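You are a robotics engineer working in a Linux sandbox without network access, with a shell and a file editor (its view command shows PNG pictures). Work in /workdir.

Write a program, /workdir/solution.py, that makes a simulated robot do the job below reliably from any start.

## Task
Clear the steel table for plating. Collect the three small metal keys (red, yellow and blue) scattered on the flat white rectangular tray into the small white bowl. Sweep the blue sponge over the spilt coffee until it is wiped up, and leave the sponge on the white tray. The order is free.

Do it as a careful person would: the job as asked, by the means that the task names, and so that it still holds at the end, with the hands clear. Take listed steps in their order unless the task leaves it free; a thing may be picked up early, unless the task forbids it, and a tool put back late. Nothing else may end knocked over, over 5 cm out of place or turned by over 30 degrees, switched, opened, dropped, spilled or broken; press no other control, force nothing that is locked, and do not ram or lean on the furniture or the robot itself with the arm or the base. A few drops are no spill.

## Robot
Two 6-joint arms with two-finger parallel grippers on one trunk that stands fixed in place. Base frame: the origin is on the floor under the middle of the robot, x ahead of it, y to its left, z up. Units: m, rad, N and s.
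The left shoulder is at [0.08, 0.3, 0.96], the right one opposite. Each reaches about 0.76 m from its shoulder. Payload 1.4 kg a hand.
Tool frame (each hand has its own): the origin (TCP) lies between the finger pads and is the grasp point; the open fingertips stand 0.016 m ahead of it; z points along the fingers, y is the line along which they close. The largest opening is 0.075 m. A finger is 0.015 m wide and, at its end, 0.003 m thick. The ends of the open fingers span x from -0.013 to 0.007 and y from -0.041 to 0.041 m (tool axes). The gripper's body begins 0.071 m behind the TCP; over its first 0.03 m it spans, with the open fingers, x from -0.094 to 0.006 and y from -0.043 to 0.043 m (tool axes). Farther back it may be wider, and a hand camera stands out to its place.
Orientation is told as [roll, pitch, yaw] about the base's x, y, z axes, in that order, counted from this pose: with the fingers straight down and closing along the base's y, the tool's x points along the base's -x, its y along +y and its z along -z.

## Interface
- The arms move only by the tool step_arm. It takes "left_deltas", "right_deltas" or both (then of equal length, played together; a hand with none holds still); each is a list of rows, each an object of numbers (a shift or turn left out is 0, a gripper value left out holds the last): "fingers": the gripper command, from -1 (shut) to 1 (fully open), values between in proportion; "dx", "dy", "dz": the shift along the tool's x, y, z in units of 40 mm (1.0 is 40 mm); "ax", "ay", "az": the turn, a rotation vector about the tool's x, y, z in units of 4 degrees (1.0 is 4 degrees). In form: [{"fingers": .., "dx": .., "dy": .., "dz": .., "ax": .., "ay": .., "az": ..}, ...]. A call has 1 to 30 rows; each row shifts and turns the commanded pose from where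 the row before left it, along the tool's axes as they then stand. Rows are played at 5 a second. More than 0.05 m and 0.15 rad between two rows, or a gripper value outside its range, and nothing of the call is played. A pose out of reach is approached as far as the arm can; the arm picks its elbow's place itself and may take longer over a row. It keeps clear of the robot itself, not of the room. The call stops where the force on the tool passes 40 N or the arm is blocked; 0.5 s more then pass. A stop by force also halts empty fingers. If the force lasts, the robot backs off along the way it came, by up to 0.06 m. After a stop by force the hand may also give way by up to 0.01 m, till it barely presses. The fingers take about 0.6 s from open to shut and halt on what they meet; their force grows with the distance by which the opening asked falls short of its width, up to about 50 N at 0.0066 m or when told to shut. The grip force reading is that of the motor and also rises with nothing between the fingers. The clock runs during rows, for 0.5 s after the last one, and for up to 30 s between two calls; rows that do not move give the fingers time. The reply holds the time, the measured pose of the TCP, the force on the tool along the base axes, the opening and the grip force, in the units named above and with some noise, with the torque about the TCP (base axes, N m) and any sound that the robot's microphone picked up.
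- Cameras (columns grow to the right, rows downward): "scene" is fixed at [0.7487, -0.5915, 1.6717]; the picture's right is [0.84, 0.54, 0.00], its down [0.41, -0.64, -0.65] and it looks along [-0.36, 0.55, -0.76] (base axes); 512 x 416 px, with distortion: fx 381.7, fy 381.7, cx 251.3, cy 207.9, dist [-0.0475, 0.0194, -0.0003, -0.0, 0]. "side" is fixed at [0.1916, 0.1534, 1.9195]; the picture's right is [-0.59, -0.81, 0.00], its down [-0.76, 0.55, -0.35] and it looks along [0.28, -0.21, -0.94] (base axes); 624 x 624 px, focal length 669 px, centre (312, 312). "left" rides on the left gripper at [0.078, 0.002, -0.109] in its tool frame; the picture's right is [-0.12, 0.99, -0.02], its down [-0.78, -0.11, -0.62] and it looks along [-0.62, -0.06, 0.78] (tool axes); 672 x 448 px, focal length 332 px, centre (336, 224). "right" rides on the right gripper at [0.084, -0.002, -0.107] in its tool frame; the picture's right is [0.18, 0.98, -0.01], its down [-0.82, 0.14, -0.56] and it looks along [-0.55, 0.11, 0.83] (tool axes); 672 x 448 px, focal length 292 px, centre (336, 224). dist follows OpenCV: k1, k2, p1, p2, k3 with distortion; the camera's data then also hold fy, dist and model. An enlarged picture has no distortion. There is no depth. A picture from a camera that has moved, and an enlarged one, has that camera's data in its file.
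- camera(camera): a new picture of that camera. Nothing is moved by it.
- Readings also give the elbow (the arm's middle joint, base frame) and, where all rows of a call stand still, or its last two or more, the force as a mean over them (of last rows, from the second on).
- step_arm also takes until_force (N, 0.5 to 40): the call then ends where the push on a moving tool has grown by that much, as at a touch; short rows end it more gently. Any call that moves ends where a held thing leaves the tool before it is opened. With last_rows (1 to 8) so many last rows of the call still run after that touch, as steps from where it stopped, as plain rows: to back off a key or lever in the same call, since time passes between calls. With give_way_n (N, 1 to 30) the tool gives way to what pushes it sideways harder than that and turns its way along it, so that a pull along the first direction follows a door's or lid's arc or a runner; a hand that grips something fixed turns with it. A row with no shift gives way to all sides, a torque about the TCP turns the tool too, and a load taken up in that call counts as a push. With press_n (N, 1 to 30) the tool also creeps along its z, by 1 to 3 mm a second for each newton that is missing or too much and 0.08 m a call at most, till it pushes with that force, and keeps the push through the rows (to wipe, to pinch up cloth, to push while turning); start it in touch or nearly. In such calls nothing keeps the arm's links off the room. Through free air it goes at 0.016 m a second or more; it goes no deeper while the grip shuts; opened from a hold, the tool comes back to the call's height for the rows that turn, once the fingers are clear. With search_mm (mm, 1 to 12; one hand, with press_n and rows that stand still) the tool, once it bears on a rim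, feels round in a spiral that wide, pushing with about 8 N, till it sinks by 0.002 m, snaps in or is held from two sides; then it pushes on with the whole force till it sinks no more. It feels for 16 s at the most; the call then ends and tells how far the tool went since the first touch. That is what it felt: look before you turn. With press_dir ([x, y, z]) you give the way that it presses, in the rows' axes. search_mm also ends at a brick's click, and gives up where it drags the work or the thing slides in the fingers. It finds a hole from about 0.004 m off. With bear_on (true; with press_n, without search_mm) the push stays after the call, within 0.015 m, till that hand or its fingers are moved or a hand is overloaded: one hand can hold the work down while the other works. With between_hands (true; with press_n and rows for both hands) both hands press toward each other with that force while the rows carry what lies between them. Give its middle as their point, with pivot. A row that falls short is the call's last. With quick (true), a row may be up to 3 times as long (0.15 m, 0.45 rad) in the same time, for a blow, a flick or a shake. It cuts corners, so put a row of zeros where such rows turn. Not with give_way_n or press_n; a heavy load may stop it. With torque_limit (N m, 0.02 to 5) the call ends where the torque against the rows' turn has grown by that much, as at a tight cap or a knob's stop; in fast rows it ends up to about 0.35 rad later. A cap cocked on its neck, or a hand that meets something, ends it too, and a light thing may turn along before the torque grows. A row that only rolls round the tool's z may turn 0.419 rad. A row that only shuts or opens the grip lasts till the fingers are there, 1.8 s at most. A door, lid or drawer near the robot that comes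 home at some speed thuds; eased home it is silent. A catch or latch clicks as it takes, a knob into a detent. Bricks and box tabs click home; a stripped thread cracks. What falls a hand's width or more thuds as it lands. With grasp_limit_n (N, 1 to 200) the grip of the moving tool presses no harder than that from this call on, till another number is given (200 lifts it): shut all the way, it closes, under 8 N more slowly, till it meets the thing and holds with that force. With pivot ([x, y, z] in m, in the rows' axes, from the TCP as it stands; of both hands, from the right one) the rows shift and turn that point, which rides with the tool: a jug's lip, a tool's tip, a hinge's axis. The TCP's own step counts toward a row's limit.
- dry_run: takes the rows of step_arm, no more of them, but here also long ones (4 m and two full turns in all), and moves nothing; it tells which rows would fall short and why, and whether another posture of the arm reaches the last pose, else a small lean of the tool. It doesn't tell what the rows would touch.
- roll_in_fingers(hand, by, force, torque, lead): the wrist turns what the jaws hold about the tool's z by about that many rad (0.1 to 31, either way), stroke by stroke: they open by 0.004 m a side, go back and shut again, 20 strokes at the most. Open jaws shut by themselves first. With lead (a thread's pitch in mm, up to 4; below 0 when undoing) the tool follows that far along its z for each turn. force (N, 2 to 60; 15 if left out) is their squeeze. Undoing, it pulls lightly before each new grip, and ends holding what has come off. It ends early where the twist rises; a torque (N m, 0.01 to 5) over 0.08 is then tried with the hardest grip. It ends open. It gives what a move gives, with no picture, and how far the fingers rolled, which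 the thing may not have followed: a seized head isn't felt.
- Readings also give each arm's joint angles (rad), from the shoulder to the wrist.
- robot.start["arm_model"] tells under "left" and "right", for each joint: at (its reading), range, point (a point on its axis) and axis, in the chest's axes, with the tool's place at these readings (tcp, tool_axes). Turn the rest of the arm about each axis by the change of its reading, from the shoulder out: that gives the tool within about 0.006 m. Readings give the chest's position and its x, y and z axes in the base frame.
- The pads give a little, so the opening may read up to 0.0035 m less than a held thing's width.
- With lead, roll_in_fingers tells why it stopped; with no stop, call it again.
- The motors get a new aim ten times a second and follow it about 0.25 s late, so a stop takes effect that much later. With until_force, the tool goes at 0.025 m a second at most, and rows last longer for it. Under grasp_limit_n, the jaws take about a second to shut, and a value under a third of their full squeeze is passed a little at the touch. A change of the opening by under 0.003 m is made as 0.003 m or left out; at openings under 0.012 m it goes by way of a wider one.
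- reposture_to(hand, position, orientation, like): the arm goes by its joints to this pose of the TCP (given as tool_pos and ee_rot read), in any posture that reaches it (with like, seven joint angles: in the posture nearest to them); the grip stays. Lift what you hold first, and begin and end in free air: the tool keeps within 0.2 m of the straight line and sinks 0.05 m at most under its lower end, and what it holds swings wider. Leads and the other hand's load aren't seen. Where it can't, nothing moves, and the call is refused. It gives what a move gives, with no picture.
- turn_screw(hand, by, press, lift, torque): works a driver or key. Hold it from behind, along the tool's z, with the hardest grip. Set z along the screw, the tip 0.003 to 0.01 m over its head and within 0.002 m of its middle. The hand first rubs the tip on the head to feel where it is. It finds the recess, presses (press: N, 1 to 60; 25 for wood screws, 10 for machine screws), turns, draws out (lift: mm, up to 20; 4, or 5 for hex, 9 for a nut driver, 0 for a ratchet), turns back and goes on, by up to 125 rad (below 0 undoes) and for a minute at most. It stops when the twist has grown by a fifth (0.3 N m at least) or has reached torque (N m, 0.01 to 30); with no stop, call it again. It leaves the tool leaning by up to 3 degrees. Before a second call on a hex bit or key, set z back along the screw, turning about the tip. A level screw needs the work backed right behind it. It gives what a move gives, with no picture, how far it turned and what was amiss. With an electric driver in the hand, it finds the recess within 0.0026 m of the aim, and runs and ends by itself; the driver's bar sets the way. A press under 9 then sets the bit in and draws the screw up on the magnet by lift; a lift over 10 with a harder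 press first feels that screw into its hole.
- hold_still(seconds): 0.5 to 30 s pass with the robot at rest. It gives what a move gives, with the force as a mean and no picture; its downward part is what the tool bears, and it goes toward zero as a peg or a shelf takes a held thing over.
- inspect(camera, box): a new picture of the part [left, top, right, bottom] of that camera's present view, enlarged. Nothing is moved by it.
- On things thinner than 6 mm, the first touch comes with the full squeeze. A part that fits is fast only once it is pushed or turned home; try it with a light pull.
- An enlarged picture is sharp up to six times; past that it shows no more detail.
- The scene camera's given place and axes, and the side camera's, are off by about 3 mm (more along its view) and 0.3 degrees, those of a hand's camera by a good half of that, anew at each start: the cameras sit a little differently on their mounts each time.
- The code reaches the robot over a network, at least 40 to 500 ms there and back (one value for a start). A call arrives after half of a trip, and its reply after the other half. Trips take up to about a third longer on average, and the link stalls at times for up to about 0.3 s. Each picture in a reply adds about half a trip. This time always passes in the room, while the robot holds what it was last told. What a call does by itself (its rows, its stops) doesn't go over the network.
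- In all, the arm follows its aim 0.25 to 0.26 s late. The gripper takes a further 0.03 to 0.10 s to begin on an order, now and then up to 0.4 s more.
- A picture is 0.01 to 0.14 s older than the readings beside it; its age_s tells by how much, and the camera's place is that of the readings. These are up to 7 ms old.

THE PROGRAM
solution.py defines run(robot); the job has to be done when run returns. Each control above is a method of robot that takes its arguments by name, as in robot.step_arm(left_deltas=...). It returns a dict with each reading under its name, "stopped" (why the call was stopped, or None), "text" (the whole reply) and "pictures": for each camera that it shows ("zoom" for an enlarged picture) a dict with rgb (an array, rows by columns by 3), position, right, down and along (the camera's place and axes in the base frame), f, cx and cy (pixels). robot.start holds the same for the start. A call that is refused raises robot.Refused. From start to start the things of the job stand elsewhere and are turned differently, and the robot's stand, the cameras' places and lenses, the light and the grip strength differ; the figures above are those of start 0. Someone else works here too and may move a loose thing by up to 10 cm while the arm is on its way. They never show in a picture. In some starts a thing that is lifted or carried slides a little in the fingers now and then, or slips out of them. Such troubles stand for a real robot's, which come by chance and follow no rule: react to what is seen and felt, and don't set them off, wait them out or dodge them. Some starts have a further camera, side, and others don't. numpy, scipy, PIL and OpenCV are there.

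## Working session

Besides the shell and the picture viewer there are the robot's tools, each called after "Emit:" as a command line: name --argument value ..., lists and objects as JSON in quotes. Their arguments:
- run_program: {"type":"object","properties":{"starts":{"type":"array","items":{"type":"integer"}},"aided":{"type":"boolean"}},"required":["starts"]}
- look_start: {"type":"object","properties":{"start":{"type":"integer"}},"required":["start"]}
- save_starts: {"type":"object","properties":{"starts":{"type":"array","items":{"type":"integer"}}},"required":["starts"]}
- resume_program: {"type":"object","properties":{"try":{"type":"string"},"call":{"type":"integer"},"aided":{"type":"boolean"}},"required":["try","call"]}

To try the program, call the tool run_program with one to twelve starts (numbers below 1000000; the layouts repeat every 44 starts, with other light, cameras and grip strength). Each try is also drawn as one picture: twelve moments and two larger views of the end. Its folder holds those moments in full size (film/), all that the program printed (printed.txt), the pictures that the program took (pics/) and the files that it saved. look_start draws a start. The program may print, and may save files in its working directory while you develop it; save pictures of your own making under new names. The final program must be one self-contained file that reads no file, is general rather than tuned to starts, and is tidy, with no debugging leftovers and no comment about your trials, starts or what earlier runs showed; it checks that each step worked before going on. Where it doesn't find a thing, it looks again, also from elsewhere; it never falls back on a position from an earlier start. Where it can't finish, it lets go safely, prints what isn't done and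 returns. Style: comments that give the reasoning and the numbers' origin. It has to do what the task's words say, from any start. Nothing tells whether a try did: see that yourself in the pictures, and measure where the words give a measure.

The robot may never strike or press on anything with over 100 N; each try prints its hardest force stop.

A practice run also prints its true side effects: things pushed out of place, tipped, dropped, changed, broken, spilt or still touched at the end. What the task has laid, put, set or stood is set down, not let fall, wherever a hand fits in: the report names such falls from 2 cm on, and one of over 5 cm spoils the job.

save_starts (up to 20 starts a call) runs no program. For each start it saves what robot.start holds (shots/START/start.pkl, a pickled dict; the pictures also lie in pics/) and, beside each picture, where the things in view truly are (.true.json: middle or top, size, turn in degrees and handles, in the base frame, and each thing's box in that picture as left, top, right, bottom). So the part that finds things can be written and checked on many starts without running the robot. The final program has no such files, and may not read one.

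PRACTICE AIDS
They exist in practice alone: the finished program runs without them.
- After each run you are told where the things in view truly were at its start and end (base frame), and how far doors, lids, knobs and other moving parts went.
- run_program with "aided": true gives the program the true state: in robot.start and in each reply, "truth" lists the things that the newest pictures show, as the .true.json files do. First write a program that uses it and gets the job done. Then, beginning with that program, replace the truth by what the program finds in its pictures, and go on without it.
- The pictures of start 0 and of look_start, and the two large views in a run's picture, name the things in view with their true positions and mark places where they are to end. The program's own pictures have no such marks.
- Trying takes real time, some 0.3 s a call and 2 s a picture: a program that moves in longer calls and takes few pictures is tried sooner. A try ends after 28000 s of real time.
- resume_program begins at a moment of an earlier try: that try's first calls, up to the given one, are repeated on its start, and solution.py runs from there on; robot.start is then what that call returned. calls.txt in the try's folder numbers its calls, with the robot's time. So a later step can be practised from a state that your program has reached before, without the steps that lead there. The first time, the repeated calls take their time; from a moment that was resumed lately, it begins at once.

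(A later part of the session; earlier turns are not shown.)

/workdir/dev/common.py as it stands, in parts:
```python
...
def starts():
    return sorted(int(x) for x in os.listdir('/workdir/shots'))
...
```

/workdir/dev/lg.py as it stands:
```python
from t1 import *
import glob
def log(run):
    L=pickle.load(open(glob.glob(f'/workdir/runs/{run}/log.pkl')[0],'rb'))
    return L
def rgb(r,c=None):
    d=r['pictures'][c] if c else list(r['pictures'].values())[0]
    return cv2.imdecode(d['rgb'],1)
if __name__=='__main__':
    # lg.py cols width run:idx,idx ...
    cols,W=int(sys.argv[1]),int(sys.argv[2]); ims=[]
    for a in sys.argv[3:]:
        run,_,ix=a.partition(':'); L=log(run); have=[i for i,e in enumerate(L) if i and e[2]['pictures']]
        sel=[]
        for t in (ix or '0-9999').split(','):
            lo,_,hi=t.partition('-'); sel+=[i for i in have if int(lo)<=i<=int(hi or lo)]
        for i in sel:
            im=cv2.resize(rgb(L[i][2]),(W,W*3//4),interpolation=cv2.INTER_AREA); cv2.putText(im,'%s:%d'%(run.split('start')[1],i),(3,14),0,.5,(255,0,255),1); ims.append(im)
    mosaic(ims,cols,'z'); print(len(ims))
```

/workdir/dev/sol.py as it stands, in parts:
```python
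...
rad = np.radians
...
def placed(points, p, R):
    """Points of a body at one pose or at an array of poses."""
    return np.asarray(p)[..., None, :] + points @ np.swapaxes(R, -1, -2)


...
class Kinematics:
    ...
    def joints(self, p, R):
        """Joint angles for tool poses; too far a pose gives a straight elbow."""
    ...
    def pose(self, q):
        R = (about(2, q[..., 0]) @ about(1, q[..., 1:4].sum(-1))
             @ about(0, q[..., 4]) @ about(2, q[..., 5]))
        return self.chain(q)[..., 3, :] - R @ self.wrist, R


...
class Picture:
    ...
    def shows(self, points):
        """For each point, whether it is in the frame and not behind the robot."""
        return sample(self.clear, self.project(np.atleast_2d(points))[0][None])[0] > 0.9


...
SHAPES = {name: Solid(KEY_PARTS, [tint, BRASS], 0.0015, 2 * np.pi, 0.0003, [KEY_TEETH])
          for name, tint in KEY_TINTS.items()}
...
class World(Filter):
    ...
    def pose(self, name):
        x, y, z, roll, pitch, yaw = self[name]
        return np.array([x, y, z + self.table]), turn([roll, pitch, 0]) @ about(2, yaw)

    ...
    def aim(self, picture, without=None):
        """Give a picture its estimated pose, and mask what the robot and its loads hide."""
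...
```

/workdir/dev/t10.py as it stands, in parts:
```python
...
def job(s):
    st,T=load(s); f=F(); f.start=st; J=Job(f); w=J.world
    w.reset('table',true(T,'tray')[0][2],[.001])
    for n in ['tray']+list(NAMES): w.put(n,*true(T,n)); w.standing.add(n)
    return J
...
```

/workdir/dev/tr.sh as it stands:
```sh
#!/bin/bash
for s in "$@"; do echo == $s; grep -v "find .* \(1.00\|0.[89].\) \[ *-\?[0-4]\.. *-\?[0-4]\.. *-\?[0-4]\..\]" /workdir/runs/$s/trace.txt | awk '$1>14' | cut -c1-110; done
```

Emit:
run_program --starts '[70,60,55,71,45,47,75]' --aided true

```text
start 70: the program ran to its end; ended at 422 s after 189 calls; force stops 0; side effects: none; picture: runs/013_start70/film.png
truly, at the start (base frame, m): van key middle [0.686, 0.059, 0.89], turned -120.0 degrees; soup bowl middle [0.775, -0.274, 0.91], turned -107.0 degrees; gas key middle [0.635, -0.015, 0.89], turned 141.0 degrees; gate key middle [0.646, -0.068, 0.89], turned 130.0 degrees; blue sponge middle [0.531, 0.275, 0.9]; flat white tray middle [0.681, 0.004, 0.888], turned -13.0 degrees; plating table left drawer middle [0.539, -0.257, 0.744], slid to 0.0 (shut 0.0, open 0.4); dinner plate middle [0.495, -0.517, 0.891], turned -117.0 degrees; dinner plate middle [0.495, -0.517, 0.897], turned -117.0 degrees; dinner plate middle [0.495, -0.517, 0.904], turned -117.0 degrees; dinner plate middle [0.495, -0.517, 0.91], turned -117.0 degrees; dinner plate middle [0.495, -0.517, 0.917], turned -117.0 degrees; dinner plate middle [0.495, -0.517, 0.923], turned -117.0 degrees
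truly, at the end (base frame, m): van key middle [0.773, -0.275, 0.916], turned -88.0 degrees; soup bowl middle [0.775, -0.274, 0.91], turned -106.0 degrees; gas key middle [0.77, -0.275, 0.907], turned 92.0 degrees; gate key middle [0.767, -0.274, 0.898], turned 95.0 degrees; blue sponge middle [0.685, 0.034, 0.904]; flat white tray middle [0.687, 0.007, 0.888], turned -13.0 degrees; dinner plate middle [0.495, -0.517, 0.923], turned -117.0 degrees; dinner plate middle [0.495, -0.517, 0.917], turned -117.0 degrees; dinner plate middle [0.495, -0.517, 0.91], turned -117.0 degrees; dinner plate middle [0.495, -0.517, 0.904], turned -117.0 degrees; dinner plate middle [0.495, -0.517, 0.897], turned -117.0 degrees; dinner plate middle [0.495, -0.517, 0.891], turned -117.0 degrees; plating table left drawer middle [0.539, -0.257, 0.744], slid to 0.0 (shut 0.0, open 0.4)
truly, parts that move: plating table left drawer slides from 0 (shut) to 400 (open) mm: 0 at the start, 0 to 0 on the way, 0 at the end
r0.716 want 20 got 15 side -5 turn 1 tray 0 | r0.699 want 10 got 2 side 2 turn 1 tray 0
Done.

start 60: the program ran to its end; ended at 336 s after 158 calls; force stops 0; side effects: none; picture: runs/013_start60/film.png
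truly, at the start (base frame, m): van key middle [0.645, 0.042, 0.88], turned 91.0 degrees; soup bowl middle [0.714, -0.247, 0.899], turned 22.0 degrees; gas key middle [0.611, -0.065, 0.88], turned -156.0 degrees; gate key middle [0.679, -0.06, 0.88], turned -2.0 degrees; blue sponge middle [0.472, 0.292, 0.889]; flat white tray middle [0.659, -0.003, 0.877], turned 13.0 degrees; plating table left drawer middle [0.565, -0.233, 0.733], slid to 0.0 (shut 0.0, open 0.4); dinner plate middle [0.601, -0.452, 0.886], turned -140.0 degrees; dinner plate middle [0.601, -0.452, 0.893], turned -140.0 degrees; dinner plate middle [0.601, -0.452, 0.88], turned -140.0 degrees; dinner plate middle [0.601, -0.452, 0.899], turned -140.0 degrees; dinner plate middle [0.601, -0.452, 0.906], turned -140.0 degrees; dinner plate middle [0.601, -0.452, 0.912], turned -140.0 degrees; onion middle [0.315, 0.559, 0.536], turned -127.0 degrees
truly, at the end (base frame, m): van key middle [0.707, -0.247, 0.888], turned 95.0 degrees; soup bowl middle [0.714, -0.247, 0.899], turned 21.0 degrees; gas key middle [0.728, -0.24, 0.895], turned -138.0 degrees; gate key middle [0.714, -0.249, 0.909], turned 1.0 degrees; blue sponge middle [0.648, 0.034, 0.893]; flat white tray middle [0.665, -0.003, 0.877], turned 13.0 degrees; dinner plate middle [0.601, -0.452, 0.912], turned -140.0 degrees; dinner plate middle [0.601, -0.452, 0.906], turned -140.0 degrees; dinner plate middle [0.601, -0.452, 0.899], turned -140.0 degrees; dinner plate middle [0.601, -0.452, 0.893], turned -140.0 degrees; dinner plate middle [0.601, -0.452, 0.886], turned -140.0 degrees; dinner plate middle [0.601, -0.452, 0.88], turned -140.0 degrees; plating table left drawer middle [0.565, -0.233, 0.733], slid to 0.0 (shut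 0.0, open 0.4)
truly, parts that move: plating table left drawer slides from 0 (shut) to 400 (open) mm: 0 at the start, 0 to 0 on the way, 0 at the end
r0.697 want 60 got 47 side 2 turn 0 tray 0 | r0.658 want 20 got 20 side -1 turn 0 tray 0
Done.

start 55: the program ran to its end; ended at 308 s after 156 calls; force stops 0; side effects: none; picture: runs/013_start55/film.png
truly, at the start (base frame, m): van key middle [0.645, -0.067, 0.879], turned -8.0 degrees; soup bowl middle [0.66, -0.238, 0.898], turned 82.0 degrees; gas key middle [0.579, -0.04, 0.879], turned -3.0 degrees; gate key middle [0.628, 0.035, 0.879], turned -169.0 degrees; blue sponge middle [0.501, 0.282, 0.888]; flat white tray middle [0.631, 0.007, 0.876], turned 6.0 degrees; dinner plate middle [0.52, -0.525, 0.885], turned -33.0 degrees; dinner plate middle [0.52, -0.525, 0.892], turned -33.0 degrees; dinner plate middle [0.52, -0.525, 0.879], turned -33.0 degrees; dinner plate middle [0.52, -0.525, 0.898], turned -33.0 degrees; plating table left drawer middle [0.571, -0.246, 0.732], slid to 0.0 (shut 0.0, open 0.4); dinner plate middle [0.52, -0.525, 0.905], turned -33.0 degrees; dinner plate middle [0.52, -0.525, 0.911], turned -33.0 degrees; onion middle [0.372, 0.563, 0.535], turned -133.0 degrees
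truly, at the end (base frame, m): van key middle [0.655, -0.24, 0.905], turned -5.0 degrees; soup bowl middle [0.66, -0.238, 0.898], turned 82.0 degrees; gas key middle [0.668, -0.238, 0.886], turned -82.0 degrees; gate key middle [0.657, -0.238, 0.894], turned 128.0 degrees; blue sponge middle [0.618, 0.045, 0.892]; flat white tray middle [0.632, 0.007, 0.876], turned 7.0 degrees; dinner plate middle [0.52, -0.525, 0.911], turned -33.0 degrees; dinner plate middle [0.52, -0.525, 0.905], turned -33.0 degrees; dinner plate middle [0.52, -0.525, 0.898], turned -33.0 degrees; dinner plate middle [0.52, -0.525, 0.892], turned -33.0 degrees; dinner plate middle [0.52, -0.525, 0.885], turned -33.0 degrees; dinner plate middle [0.52, -0.525, 0.879], turned -33.0 degrees; plating table left drawer middle [0.571, -0.246, 0.732], slid to 0.0 (shut 0.0, open 0.4)
truly, parts that move: plating table left drawer slides from 0 (shut) to 400 (open) mm: 0 at the start, 0 to 0 on the way, 0 at the end
r0.701 want 10 got 1 side -0 turn 1 tray 0 | r0.670 want 30 got 25 side 11 turn 1 tray 1
Done.

start 71: the program ran to its end; ended at 650 s after 274 calls; force stops 0; side effects: none; picture: runs/013_start71/film.png
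truly, at the start (base frame, m): van key middle [0.597, 0.051, 0.887], turned 31.0 degrees; soup bowl middle [0.679, -0.2, 0.907], turned -22.0 degrees; gas key middle [0.671, 0.058, 0.887], turned 3.0 degrees; gate key middle [0.61, 0.113, 0.887], turned 40.0 degrees; blue sponge middle [0.472, 0.362, 0.896]; flat white tray middle [0.647, 0.115, 0.885], turned 19.0 degrees; plating table left drawer middle [0.565, -0.163, 0.74], slid to 0.0 (shut 0.0, open 0.4); dinner plate middle [0.579, -0.486, 0.887], turned -126.0 degrees; dinner plate middle [0.579, -0.486, 0.894], turned -126.0 degrees; dinner plate middle [0.579, -0.486, 0.9], turned -126.0 degrees; dinner plate middle [0.579, -0.486, 0.907], turned -126.0 degrees; dinner plate middle [0.579, -0.486, 0.913], turned -126.0 degrees; dinner plate middle [0.579, -0.486, 0.92], turned -126.0 degrees
truly, at the end (base frame, m): van key middle [0.678, -0.193, 0.895], turned 17.0 degrees; soup bowl middle [0.679, -0.2, 0.907], turned -23.0 degrees; gas key middle [0.685, -0.199, 0.912], turned 28.0 degrees; gate key middle [0.678, -0.195, 0.903], turned 13.0 degrees; blue sponge middle [0.632, 0.155, 0.9]; flat white tray middle [0.653, 0.118, 0.885], turned 19.0 degrees; dinner plate middle [0.579, -0.486, 0.92], turned -126.0 degrees; dinner plate middle [0.579, -0.486, 0.913], turned -126.0 degrees; dinner plate middle [0.579, -0.486, 0.907], turned -126.0 degrees; dinner plate middle [0.579, -0.486, 0.9], turned -126.0 degrees; dinner plate middle [0.579, -0.486, 0.894], turned -126.0 degrees; dinner plate middle [0.579, -0.486, 0.887], turned -126.0 degrees; plating table left drawer middle [0.565, -0.163, 0.74], slid to 0.0 (shut 0.0, open 0.4)
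truly, parts that move: plating table left drawer slides from 0 (shut) to 400 (open) mm: 0 at the start, 0 to 0 on the way, 0 at the end
r0.702 want 10 got 1 side -0 turn 0 tray 0 | r0.692 want 10 got 4 side -1 turn 1 tray 0
Setback: the right arm stopped in row 5 (right hand): the held thing left the tool; the commanded pose is now the measured one.
Done.

start 45: the program ran to its end; ended at 541 s after 272 calls; force stops 0; side effects: none; picture: runs/013_start45/film.png
truly, at the start (base frame, m): van key middle [0.647, -0.034, 0.89], turned -142.0 degrees; soup bowl middle [0.739, -0.336, 0.91], turned -106.0 degrees; gas key middle [0.58, -0.096, 0.89], turned -38.0 degrees; gate key middle [0.622, -0.119, 0.89], turned -6.0 degrees; blue sponge middle [0.545, 0.217, 0.9]; flat white tray middle [0.645, -0.05, 0.888], turned -5.0 degrees; plating table left drawer middle [0.568, -0.315, 0.744], slid to 0.0 (shut 0.0, open 0.4); dinner plate middle [0.524, -0.569, 0.891], turned -81.0 degrees; dinner plate middle [0.524, -0.569, 0.897], turned -81.0 degrees; dinner plate middle [0.524, -0.569, 0.904], turned -81.0 degrees; dinner plate middle [0.524, -0.569, 0.91], turned -81.0 degrees; dinner plate middle [0.524, -0.569, 0.917], turned -81.0 degrees; dinner plate middle [0.524, -0.569, 0.923], turned -81.0 degrees; onion middle [0.432, 0.495, 0.546], turned -132.0 degrees; onion middle [0.526, 0.5, 0.546], turned -171.0 degrees; onion middle [0.429, 0.567, 0.547], turned -79.0 degrees
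truly, at the end (base frame, m): van key middle [0.729, -0.309, 0.931], turned -159.0 degrees; soup bowl middle [0.739, -0.336, 0.91], turned -106.0 degrees; gas key middle [0.746, -0.337, 0.898], turned -94.0 degrees; gate key middle [0.743, -0.339, 0.907], turned -92.0 degrees; blue sponge middle [0.639, 0.0, 0.904]; flat white tray middle [0.643, -0.047, 0.888], turned -4.0 degrees; dinner plate middle [0.524, -0.569, 0.923], turned -81.0 degrees; dinner plate middle [0.524, -0.569, 0.917], turned -81.0 degrees; dinner plate middle [0.524, -0.569, 0.91], turned -81.0 degrees; dinner plate middle [0.524, -0.569, 0.904], turned -81.0 degrees; dinner plate middle [0.524, -0.569, 0.897], turned -81.0 degrees; dinner plate middle [0.524, -0.569, 0.891], turned -81.0 degrees; plating table left drawer middle [0.568, -0.315, 0.744], slid to 0.0 (shut 0.0, open 0.4)
truly, parts that move: plating table left drawer slides from 0 (shut) to 400 (open) mm: 0 at the start, 0 to 0 on the way, 0 at the end
Setback: the blue key is not where it was.
r0.713 want 10 got 0 side 0 turn 0 tray 0 | r0.660 want 40 got 40 side 2 turn 3 tray 7
Not done: the red key is not in the bowl; the yellow key is not in the bowl.

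start 47: the program ran to its end; ended at 371 s after 183 calls; force stops 0; side effects: none; picture: runs/013_start47/film.png
truly, at the start (base frame, m): van key middle [0.553, 0.103, 0.883], turned 109.0 degrees; soup bowl middle [0.58, -0.187, 0.903], turned -161.0 degrees; gas key middle [0.601, 0.006, 0.883], turned 12.0 degrees; gate key middle [0.545, 0.03, 0.883], turned 22.0 degrees; blue sponge middle [0.486, 0.358, 0.892]; flat white tray middle [0.584, 0.078, 0.88], turned 16.0 degrees; spoon middle [0.492, -0.167, 0.705], turned -88.0 degrees; plating table left drawer middle [0.522, -0.171, 0.736], slid to 0.0542 (shut 0.0, open 0.4); spoon middle [0.542, -0.163, 0.705], turned -87.0 degrees; dinner plate middle [0.618, -0.409, 0.89], turned -66.0 degrees; dinner plate middle [0.618, -0.409, 0.883], turned -66.0 degrees; dinner plate middle [0.618, -0.409, 0.896], turned -66.0 degrees; dinner plate middle [0.618, -0.409, 0.903], turned -66.0 degrees; dinner plate middle [0.618, -0.409, 0.909], turned -66.0 degrees; dinner plate middle [0.618, -0.409, 0.915], turned -66.0 degrees
truly, at the end (base frame, m): van key middle [0.573, -0.19, 0.891], turned 101.0 degrees; soup bowl middle [0.58, -0.187, 0.903], turned -161.0 degrees; gas key middle [0.582, -0.188, 0.909], turned 14.0 degrees; gate key middle [0.579, -0.187, 0.901], turned 27.0 degrees; blue sponge middle [0.582, 0.077, 0.896]; flat white tray middle [0.585, 0.077, 0.88], turned 16.0 degrees; dinner plate middle [0.618, -0.409, 0.915], turned -66.0 degrees; dinner plate middle [0.618, -0.409, 0.909], turned -66.0 degrees; dinner plate middle [0.618, -0.409, 0.903], turned -66.0 degrees; dinner plate middle [0.618, -0.409, 0.896], turned -66.0 degrees; dinner plate middle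 [0.618, -0.409, 0.89], turned -66.0 degrees; spoon middle [0.444, -0.171, 0.705], turned -85.0 degrees; dinner plate middle [0.618, -0.409, 0.883], turned -66.0 degrees; plating table left drawer middle [0.522, -0.171, 0.736], slid to 0.0542 (shut 0.0, open 0.4); spoon middle [0.492, -0.167, 0.705], turned -88.0 degrees
truly, parts that move: plating table left drawer slides from 0 (shut) to 400 (open) mm: 54.2 at the start, 54.2 to 54.2 on the way, 54.2 at the end
r0.653 want 10 got 23 side 1 turn 0 tray 0 | r0.632 want 10 got 10 side -2 turn -1 tray 1
Done.

start 75: the program ran to its end; ended at 385 s after 159 calls; force stops 0; side effects: none; picture: runs/013_start75/film.png
truly, at the start (base frame, m): van key middle [0.571, -0.087, 0.879], turned -7.0 degrees; soup bowl middle [0.556, -0.252, 0.899], turned 49.0 degrees; gas key middle [0.525, -0.077, 0.879], turned -3.0 degrees; gate key middle [0.553, 0.015, 0.879], turned -165.0 degrees; blue sponge middle [0.609, 0.324, 0.888]; flat white tray middle [0.584, -0.02, 0.877], turned -2.0 degrees; spoon middle [0.501, -0.196, 0.702], turned -92.0 degrees; spoon middle [0.549, -0.197, 0.702], turned -94.0 degrees; plating table left drawer middle [0.579, -0.205, 0.732], slid to 0.0608 (shut 0.0, open 0.4); dinner plate middle [0.635, -0.544, 0.886], turned -110.0 degrees; dinner plate middle [0.635, -0.544, 0.892], turned -110.0 degrees; dinner plate middle [0.635, -0.544, 0.879], turned -110.0 degrees; dinner plate middle [0.635, -0.544, 0.899], turned -110.0 degrees; dinner plate middle [0.635, -0.544, 0.905], turned -110.0 degrees; dinner plate middle [0.635, -0.544, 0.912], turned -110.0 degrees
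truly, at the end (base frame, m): van key middle [0.563, -0.241, 0.894], turned -73.0 degrees; soup bowl middle [0.556, -0.252, 0.899], turned 49.0 degrees; gas key middle [0.56, -0.253, 0.886], turned 43.0 degrees; gate key middle [0.566, -0.258, 0.906], turned 110.0 degrees; blue sponge middle [0.59, -0.023, 0.892]; flat white tray middle [0.583, -0.019, 0.877], turned -3.0 degrees; spoon middle [0.501, -0.196, 0.702], turned -92.0 degrees; spoon middle [0.549, -0.197, 0.702], turned -94.0 degrees; plating table left drawer middle [0.579, -0.205, 0.732], slid to 0.0608 (shut 0.0, open 0.4); dinner plate middle [0.635, -0.544, 0.912], turned -110.0 degrees; dinner plate middle [0.635, -0.544, 0.905], turned -110.0 degrees; dinner plate middle [0.635, -0.544, 0.899], turned -110.0 degrees; dinner plate middle [0.635, -0.544, 0.892], turned -110.0 degrees; dinner plate middle [0.635, -0.544, 0.886], turned -110.0 degrees; dinner plate middle [0.635, -0.544, 0.879], turned -110.0 degrees
truly, parts that move: plating table left drawer slides from 0 (shut) to 400 (open) mm: 60.8 at the start, 60.8 to 60.8 on the way, 60.8 at the end
r0.651 want 10 got 7 side -3 turn 0 tray 0 | r0.609 want 30 got 13 side -3 turn -1 tray 0
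Done.
```

```bash
cd /workdir; dev/tr.sh 013_start45 | head -120 | cut -c1-90
```

```text
== 013_start45
15 rake_key cpu 23
18    find left blue key 0.94 [ 2.0  1.1 -5.3]
20    find left blue key -- 
20    find left yellow key -- 
20    find left tray -- 
21    find side blue key -- 
21 PRINT Setback: the blue key is not where it was.
21 clear_hands cpu 28
23 rake_key cpu 33
28    find left yellow key -- 
28    find left tray 0.61 [ 0.2 -0.2 -0.0]
30   settled l r 0.690 tilt 47 lag [ 0.3 -0.6 -3.0] low 23.0 gap 0.0 F 40
30 approach left red key cost 5.0 [-0.0  0.0 -0.0] 0.0
31   touch -4.2 l r 0.691 tilt 47 lag [ 1.1 -0.9 -1.2] low 3.9 gap 0.0 F 40
35    find side tray 1.00 [-6.1  3.6  0.8]
35    put tray [640.3 -49.4 882.1] MOVED 7
36    find side red key 0.99 [-35.3  17.9  -0.4]
36    put red key [600.5  -3.3 885.2] MOVED 40
36 locate_keys cpu 37
39   in_bowl blue key scene False
39   in_bowl blue key side False
41    put blue key [ 614.6 -137.8  885.6] 
42    put blue key [ 615.8 -138.7  885.4] 
42 hunt blue key True
44    find scene yellow key 0.87 [-4.0  6.0 -0.4]
45    find right yellow key 0.97 [-5.5  3.9 -7.0]
45    put blue key [ 618.8 -139.6  886.2] MOVED 6
47    find right red key 0.96 [5.3 1.0 0.3]
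49   settled r r 0.543 tilt 32 lag [-0.6  0.1 -2.6] low 20.0 gap 42.0 F 0
49 approach right yellow key cost 0.9 ('yellow key', 1) 0.042
50   touch 1.0 r r 0.545 tilt 33 lag [0.7 0.5 4.0] low 5.8 gap 42.0 F 0
51   set_gap r r 0.545 tilt 33 lag [-0.4  0.4  0.7] low 3.4 gap 26.8 F 51
52 put_in_bowl cpu 50
56   settled r r 0.660 tilt 50 lag [-0.9  1.0  2.5] low 29.0 gap 26.8 F 51
57   set_gap r r 0.660 tilt 50 lag [-0.2  0.2  0.9] low 29.9 gap 39.2 F 0
57    put yellow key [ 721.3 -337.2  918.1] 
59   in_bowl yellow key right False
60   in_bowl yellow key scene True
66   settled r r 0.576 tilt 40 lag [-0.4  0.1 -0.1] low 21.9 gap 52.0 F 0
66 approach right blue key cost 1.7 ('blue key', 5) 0.052
67   touch 2.0 r r 0.577 tilt 40 lag [0.8 0.9 5.0] low 6.0 gap 52.0 F 0
68   set_gap r r 0.579 tilt 41 lag [1.3 0.2 0.6] low 4.5 gap 26.8 F 53
69 put_in_bowl cpu 54
73   settled r r 0.658 tilt 50 lag [0.0 2.2 3.9] low 37.3 gap 26.8 F 53
74   set_gap r r 0.657 tilt 50 lag [-1.1  0.2 -3.6] low 33.7 gap 38.8 F 0
74    put blue key [ 726.4 -335.9  919.3] 
76   in_bowl blue key right False
77   in_bowl blue key scene True
82    find right red key 0.85 [6.0 1.9 0.0]
84   settled r r 0.609 tilt 42 lag [ 0.1  0.1 -1.3] low 21.2 gap 65.6 F 0
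84 approach right red key cost 2.6 ('red key', 10) 0.066
86   touch 2.3 r r 0.613 tilt 43 lag [2.6 2.4 9.9] low 6.9 gap 65.6 F 0
87   set_gap r r 0.612 tilt 44 lag [ 0.0 -1.4 -0.2] low 4.1 gap 51.6 F 52
88 put_in_bowl cpu 57
93   settled r r 0.673 tilt 56 lag [-1.1  0.5 -1.4] low 26.7 gap 51.6 F 53
94   set_gap r r 0.673 tilt 56 lag [-0.1 -0.2 -1.0] low 25.6 gap 63.2 F 0
94    put red key [ 742.0 -319.1  923.3] 
96   in_bowl red key right False
97   in_bowl red key scene False
98   in_bowl red key side False
98 locate_keys cpu 58
102   in_bowl red key scene False
102   in_bowl red key side False
103    put red key [348.1 270.8 885.7] 
104    find scene red key -- 
104    put red key [282.1 257.3 885.7] 
105    find scene red key -- 
105    put red key [277.6 197.3 885.7] 
106    find scene red key -- 
107    put red key [ 720.1 -315.7  885.7] 
108    find side red key -- 
109    put red key [315.1 389.3 885.7] 
109    find left red key -- 
109    put red key [ 882.1 -504.7  885.7] 
109    find left red key -- 
112    put red key [349.6 273.8 885.7] 
113    find scene red key -- 
113    put red key [282.1 257.3 885.7] 
114    find scene red key -- 
114    put red key [277.6 195.8 885.7] 
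115    find scene red key -- 
116    put red key [ 720.1 -315.7  885.7] 
117    find side red key -- 
121    put red key [348.1 267.8 885.7] 
122    find scene red key -- 
122    put red key [282.1 257.3 885.7] 
123    find scene red key -- 
123    put red key [277.6 197.3 885.7] 
124    find scene red key -- 
125    put red key [ 724.6 -326.2  885.7] 
126    find side red key -- 
127    put red key [ 847.6 -320.2  885.7] 
127    find right red key -- 
127    put red key [310.6  77.3 885.7] 
127    find right red key -- 
127    put red key [309.1 138.8 885.7] 
127    find right red key -- 
128 hunt red key False
130   in_bowl red key right False
138 coffee [663.6 192.1 881.3] 67.8
145   settled l r 0.481 tilt 45 lag [ 0.5 -0.8  0.3] low 43.3 gap 75.2 F 0
145 approach left sponge cost 1.8 None 0.075
146   settled l r 0.481 tilt 45 lag [ 0.2 -1.2  1.2] low 10.1 gap 75.2 F 0
151   set_gap l r 0.487 tilt 47 lag [ 6.1 -2.4  5.0] low 2.3 gap 38.8 F 8
151 scrub cpu 109
172 set_on_tray cpu 110
174    find left tray 0.70 [ 1.1  1.4 -0.3]
177   touch 3.3 l r 0.637 tilt 47 lag [ 2.9 -2.5 12.2] low 5.9 gap 38.8 F 9
178   set_gap l r 0.637 tilt 47 lag [-0.3  0.1 -2.8] low 3.1 gap 74.8 F 0
178    put sponge [636.7   2.8 885.7] 
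180    put sponge [640.6   1.2 884.7] 
187 coffee_left 0.0
187 review cpu 111
187 locate_keys cpu 111
191   in_bowl red key scene False
191   in_bowl red key side False
192    put red key [350.5 272.1 885.4] 
193    find scene red key -- 
193    put red key [283.0 258.6 885.4] 
```

View /workdir/runs/013_start45/film.png

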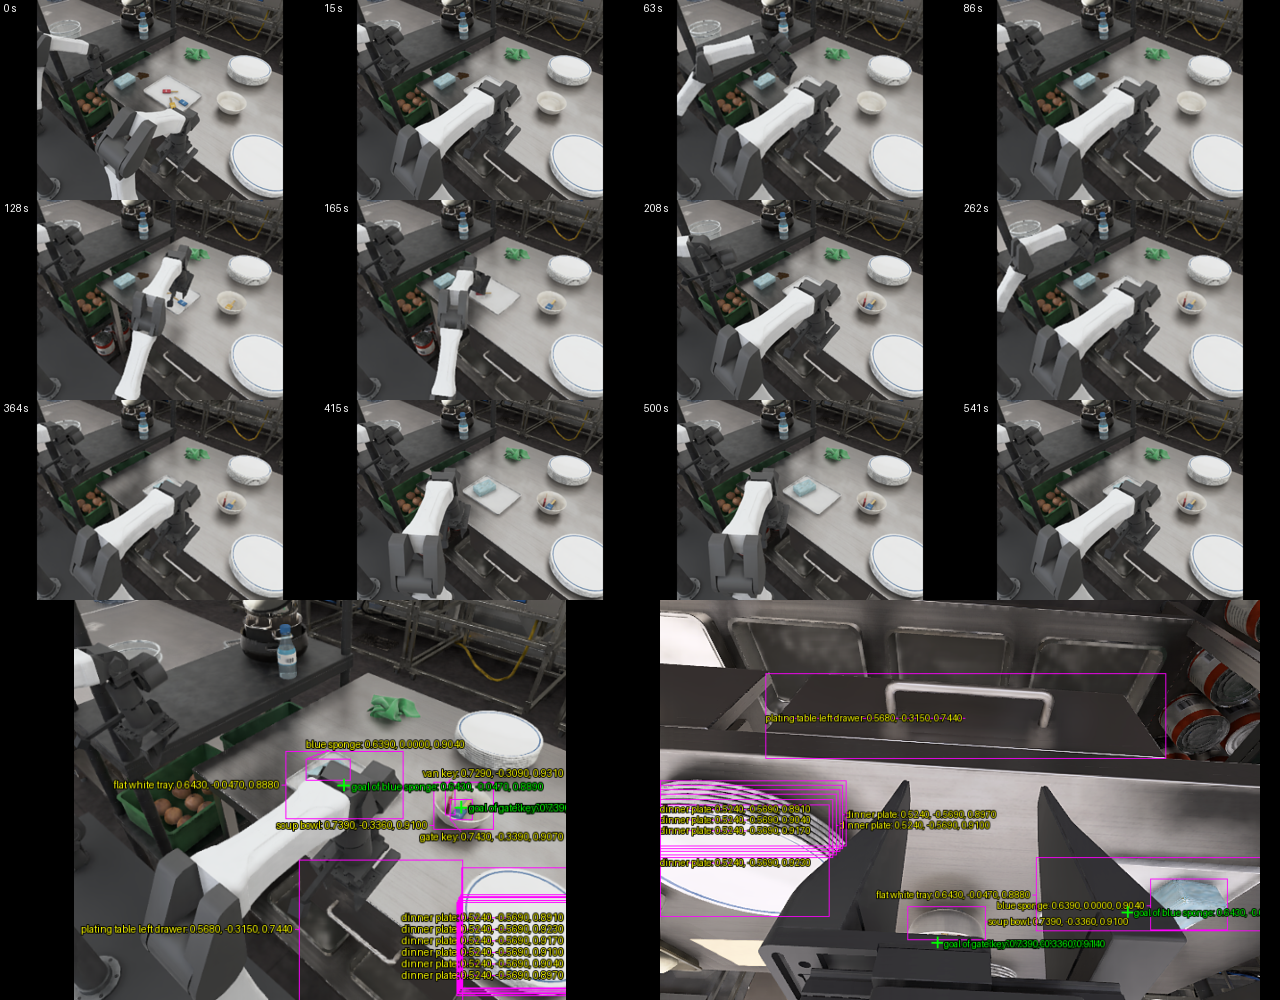

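```bash
cd /workdir/dev; python lg.py 3 430 013_start45:96 013_start45:101 013_start45:102 013_start45:130 013_start45:20 013_start45:21; grep -n "in_bowl yellow" ../runs/013_start45/trace.txt | tail -5; grep "hunt yellow" ../runs/013_start45/trace.txt
```

```text
6
83:60   in_bowl yellow key scene True
225:219   in_bowl yellow key scene False
226:219   in_bowl yellow key side False
285:261   in_bowl yellow key scene False
286:261   in_bowl yellow key side False
228 hunt yellow key True
270 hunt yellow key True
```

View /workdir/view/z.png

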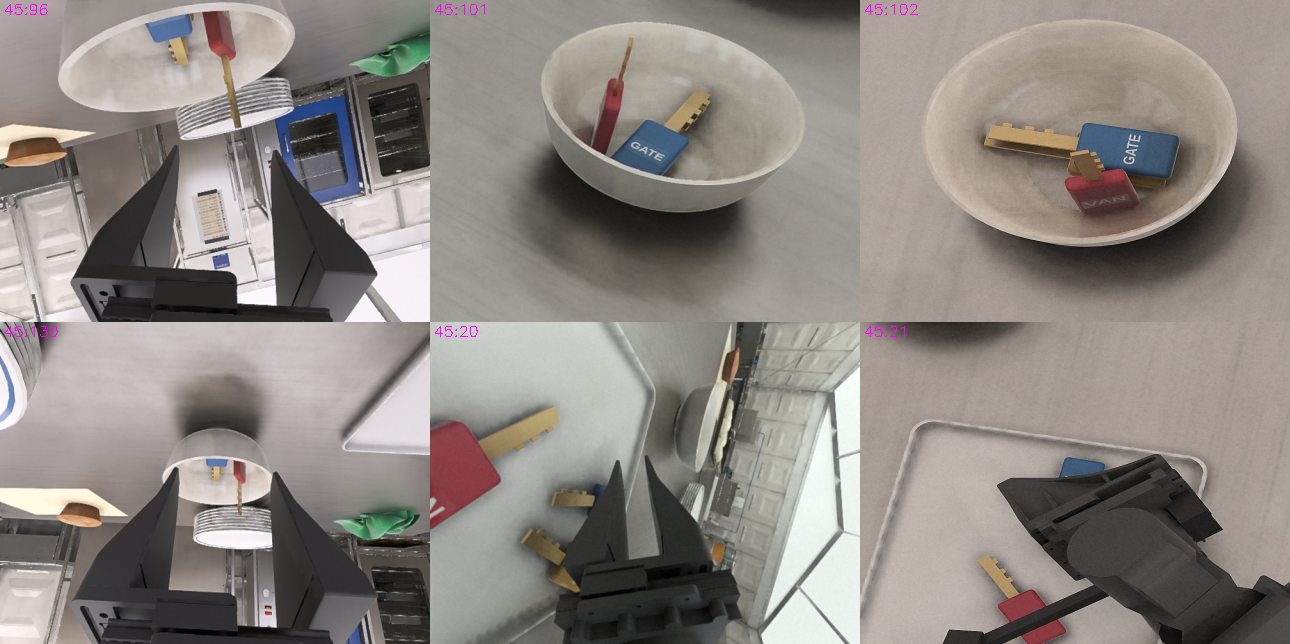

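```bash
cd /workdir/dev; awk '$1>=219 && $1<=232' ../runs/013_start45/trace.txt | grep -v "\-\- *$" | cut -c1-80 | tail -22; python lg.py 2 560 013_start45:228 013_start45:219; ./tr.sh 013_start71 | grep -v "find\|settled\|in_bowl.*right" | awk '$1>40' | head -64 | cut -c1-86
```

```text
219   in_bowl red key right False
219   in_bowl yellow key scene False
219   in_bowl yellow key side False
221    put yellow key [295.0 225.6 885.4] 
222    put yellow key [388.0 261.6 885.4] 
224    put yellow key [ 724.0 -338.4  885.4] 
225    put yellow key [ 781.0 -356.4  885.4] 
226    put yellow key [485.5 381.6 885.4] 
228    put yellow key [ 898.0 -521.4  885.4] 
228    find left yellow key 0.78 [ 78.3 -99.0   1.6]
228    put yellow key [ 976.2 -620.4  883.0] 
228 hunt yellow key True
228   in_bowl blue key scene True
229    find side sponge 1.00 [-0.1 -0.0 -0.1]
230    find side tray 1.00 [ 1.3 -0.1  0.2]
230 review cpu 174
230 locate_keys cpu 174
231    find scene bowl 1.00 [-0.7  0.1  0.3]
2
== 013_start71
46 approach right red key cost 6.0 ('red key', 13) 0.065
47   touch 1.6 r r 0.642 tilt 45 lag [2.0 0.1 4.6] low 5.8 gap 64.9 F 0
48   set_gap r r 0.643 tilt 46 lag [1.0 0.2 1.5] low 5.5 gap 43.9 F 57
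49 put_in_bowl cpu 43
54   set_gap r r 0.644 tilt 46 lag [-0.7  0.3  2.7] low 19.6 gap 56.4 F 0
54    put red key [ 701.5 -212.3  911.6] 
62    put blue key [618.8 153.6 883.2] MOVED 60
66 approach left blue key cost 0.7 ('blue key', 0) 0.042
67   touch 0.7 l r 0.568 tilt 35 lag [1.2 0.0 3.7] low 4.8 gap 42.2 F 0
68   set_gap l r 0.568 tilt 36 lag [ 0.1 -0.1  0.3] low 4.1 gap 26.9 F 58
69 set_on_tray cpu 53
73   touch -1.8 l r 0.572 tilt 43 lag [1.1 2.9 1.2] low 2.4 gap 26.9 F 58
74   set_gap l r 0.572 tilt 43 lag [-0.0  0.8 -3.9] low -1.3 gap 38.4 F 0
74    put blue key [596.8  88.5 883.5] 
76    put blue key [597.1  86.8 883.2] 
84 approach right blue key cost 6.0 ('blue key', 12) 0.065
85   touch 1.2 r r 0.655 tilt 47 lag [5.3 3.1 4.2] low 5.9 gap 65.3 F 0
86   set_gap r r 0.656 tilt 47 lag [ 0.6 -0.6  0.1] low 3.9 gap 43.9 F 58
87 put_in_bowl cpu 58
92   set_gap r r 0.615 tilt 40 lag [-0.4  0.7  4.4] low 33.6 gap 56.1 F 0
92    put blue key [ 676.3 -217.4  914.7] 
94 rake_key cpu 61
98    put yellow key [675.9  41.7 881.9] MOVED 3
106 approach left yellow key cost 5.6 [-0.1  0.0 -0.0] 0.0
108   touch 2.3 l r 0.690 tilt 47 lag [ 0.2 -0.3  9.8] low 10.9 gap 0.0 F 44
113    put yellow key [621.7  57.8 883.6] MOVED 56
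121 approach left yellow key cost 2.5 ('yellow key', 10) 0.066
122   touch 0.8 l r 0.605 tilt 41 lag [ 1.8 -0.7  3.8] low 4.5 gap 66.0 F 0
123   set_gap l r 0.606 tilt 41 lag [ 0.7  0.3 -0.1] low 3.5 gap 51.3 F 57
124 set_on_tray cpu 72
128   touch -0.6 l r 0.614 tilt 42 lag [3.2 1.0 2.4] low 3.6 gap 51.3 F 57
129   set_gap l r 0.614 tilt 42 lag [ 0.5  0.4 -0.7] low 2.9 gap 62.9 F 0
129    put yellow key [619.9  30.2 882.5] 
131    put yellow key [619.7  28.4 883.7] 
139 approach right yellow key cost 4.0 ('yellow key', 12) 0.065
140   touch 1.4 r r 0.637 tilt 44 lag [1.6 3.0 4.4] low 5.6 gap 65.3 F 0
141   set_gap r r 0.637 tilt 44 lag [0.3 0.5 1.4] low 5.2 gap 43.5 F 58
142 PRINT Setback: the right arm stopped in row 5 (right hand): the held thing left th
142 clear_hands cpu 76
143   set_gap r r 0.637 tilt 44 lag [-0.3 -0.1 -0.7] low 34.4 gap 29.9 F 0
144 locate_keys cpu 76
147   in_bowl yellow key scene False
147   in_bowl yellow key side False
148    put yellow key [622.1  39.7 882.9] 
149    put yellow key [622.2  38.6 882.8] 
149 hunt yellow key True
156 approach right yellow key cost 5.8 ('yellow key', 17) 0.059
157   touch 1.5 r r 0.637 tilt 43 lag [ 1.3 -0.1  4.5] low 5.9 gap 59.2 F 0
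158   set_gap r r 0.638 tilt 43 lag [ 0.8  0.6 -0.3] low 3.3 gap 43.9 F 57
159 put_in_bowl cpu 82
165   set_gap r r 0.625 tilt 42 lag [0.5 0.5 1.2] low 25.1 gap 55.8 F 0
165    put yellow key [ 699.1 -216.0  916.4] 
176 coffee [594.0 350.2 878.9] 72.68
184 approach left sponge cost 0.5 None 0.075
190   set_gap l r 0.421 tilt 39 lag [3.7 0.5 3.3] low 0.7 gap 39.4 F 9
190 scrub cpu 85
211 set_on_tray cpu 85
215    put tray [653.6 118.4 878.7] MOVED 5
218   touch 0.9 l r 0.591 tilt 38 lag [2.6 2.0 8.4] low 3.7 gap 39.4 F 9
219   set_gap l r 0.590 tilt 38 lag [-1.0  0.4 -3.4] low 0.5 gap 75.1 F 0
219    put sponge [632.9 155.5 879.9] 
221    put sponge [634.1 155.9 882.3] 
228 coffee_left 0.0grep: warning: stray \ before -
```

View /workdir/view/z.png

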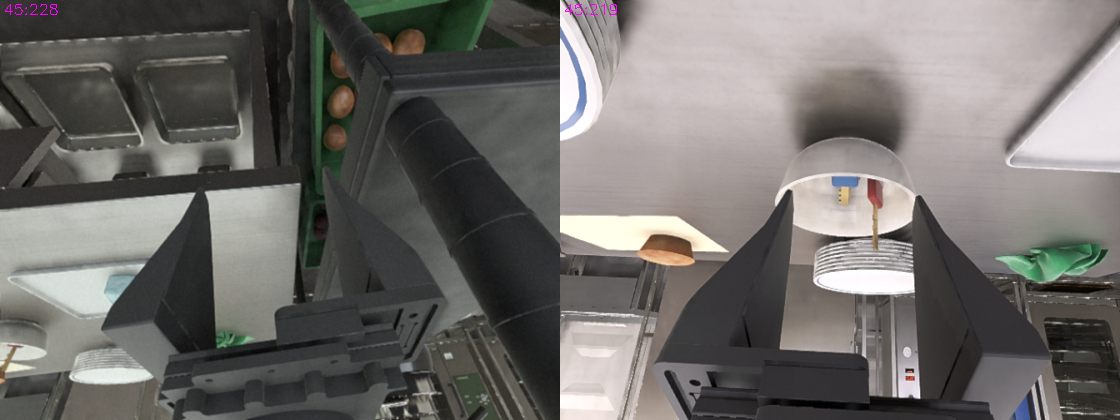

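```bash
cd /workdir/dev; cat > t17.py <<'E'
from t10 import *
import pickle,glob
rows=[]
def ev(J,tag):
    w=J.world; pic=w.cameras['scene']; r=[]
    for sw in (0,15,25,35):
        for a,inw in zip(J.arms.values(),(-1,1)): w.joints[a.hand]=np.r_[inw*rad(sw),a.home[1:]]
        w.aim(pic); r.append([pic.shows(placed(SHAPES[n].points*k,*w.pose(n))).mean() for n,k in (('tray',.7),('bowl',1),('sponge',1))])
    rows.append(r); return '%s[%.2f %.2f %.2f] %s'%(tag,*pic.p,'/'.join(''.join(str(min(9,int(v*10))) for v in x) for x in r))
o=[ev(job(s),s) for s in starts()]
print(*o[:31:2],sep='  '); print((np.array(rows)<.7).sum(0).tolist())
E
python t17.py; python lg.py 2 480 013_start45:90 013_start71:126
```

```text
0[0.75 -0.59 1.67] 999/999/999/999  2[0.93 0.55 1.54] 999/999/999/999  4[1.00 0.39 1.57] 999/999/999/999  6[1.07 -0.55 1.65] 999/999/999/999  8[1.07 -0.39 1.63] 999/999/999/999  10[0.98 0.08 1.74] 999/999/999/999  12[0.73 -0.43 1.75] 999/999/999/999  14[0.88 -0.50 1.65] 999/999/999/999  16[0.61 -0.80 1.50] 999/999/999/999  18[0.56 -0.64 1.68] 999/999/999/999  21[-0.04 -0.81 1.81] 694/490/590/790  23[0.61 -0.63 1.70] 999/999/999/999  25[0.40 0.98 1.68] 999/999/999/999  27[0.80 -0.60 1.63] 999/999/999/999  29[1.07 0.14 1.62] 999/999/999/999  31[1.51 0.11 1.72] 999/999/999/999
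[[2, 0, 2], [1, 0, 2], [1, 0, 2], [0, 0, 2]]
2
```

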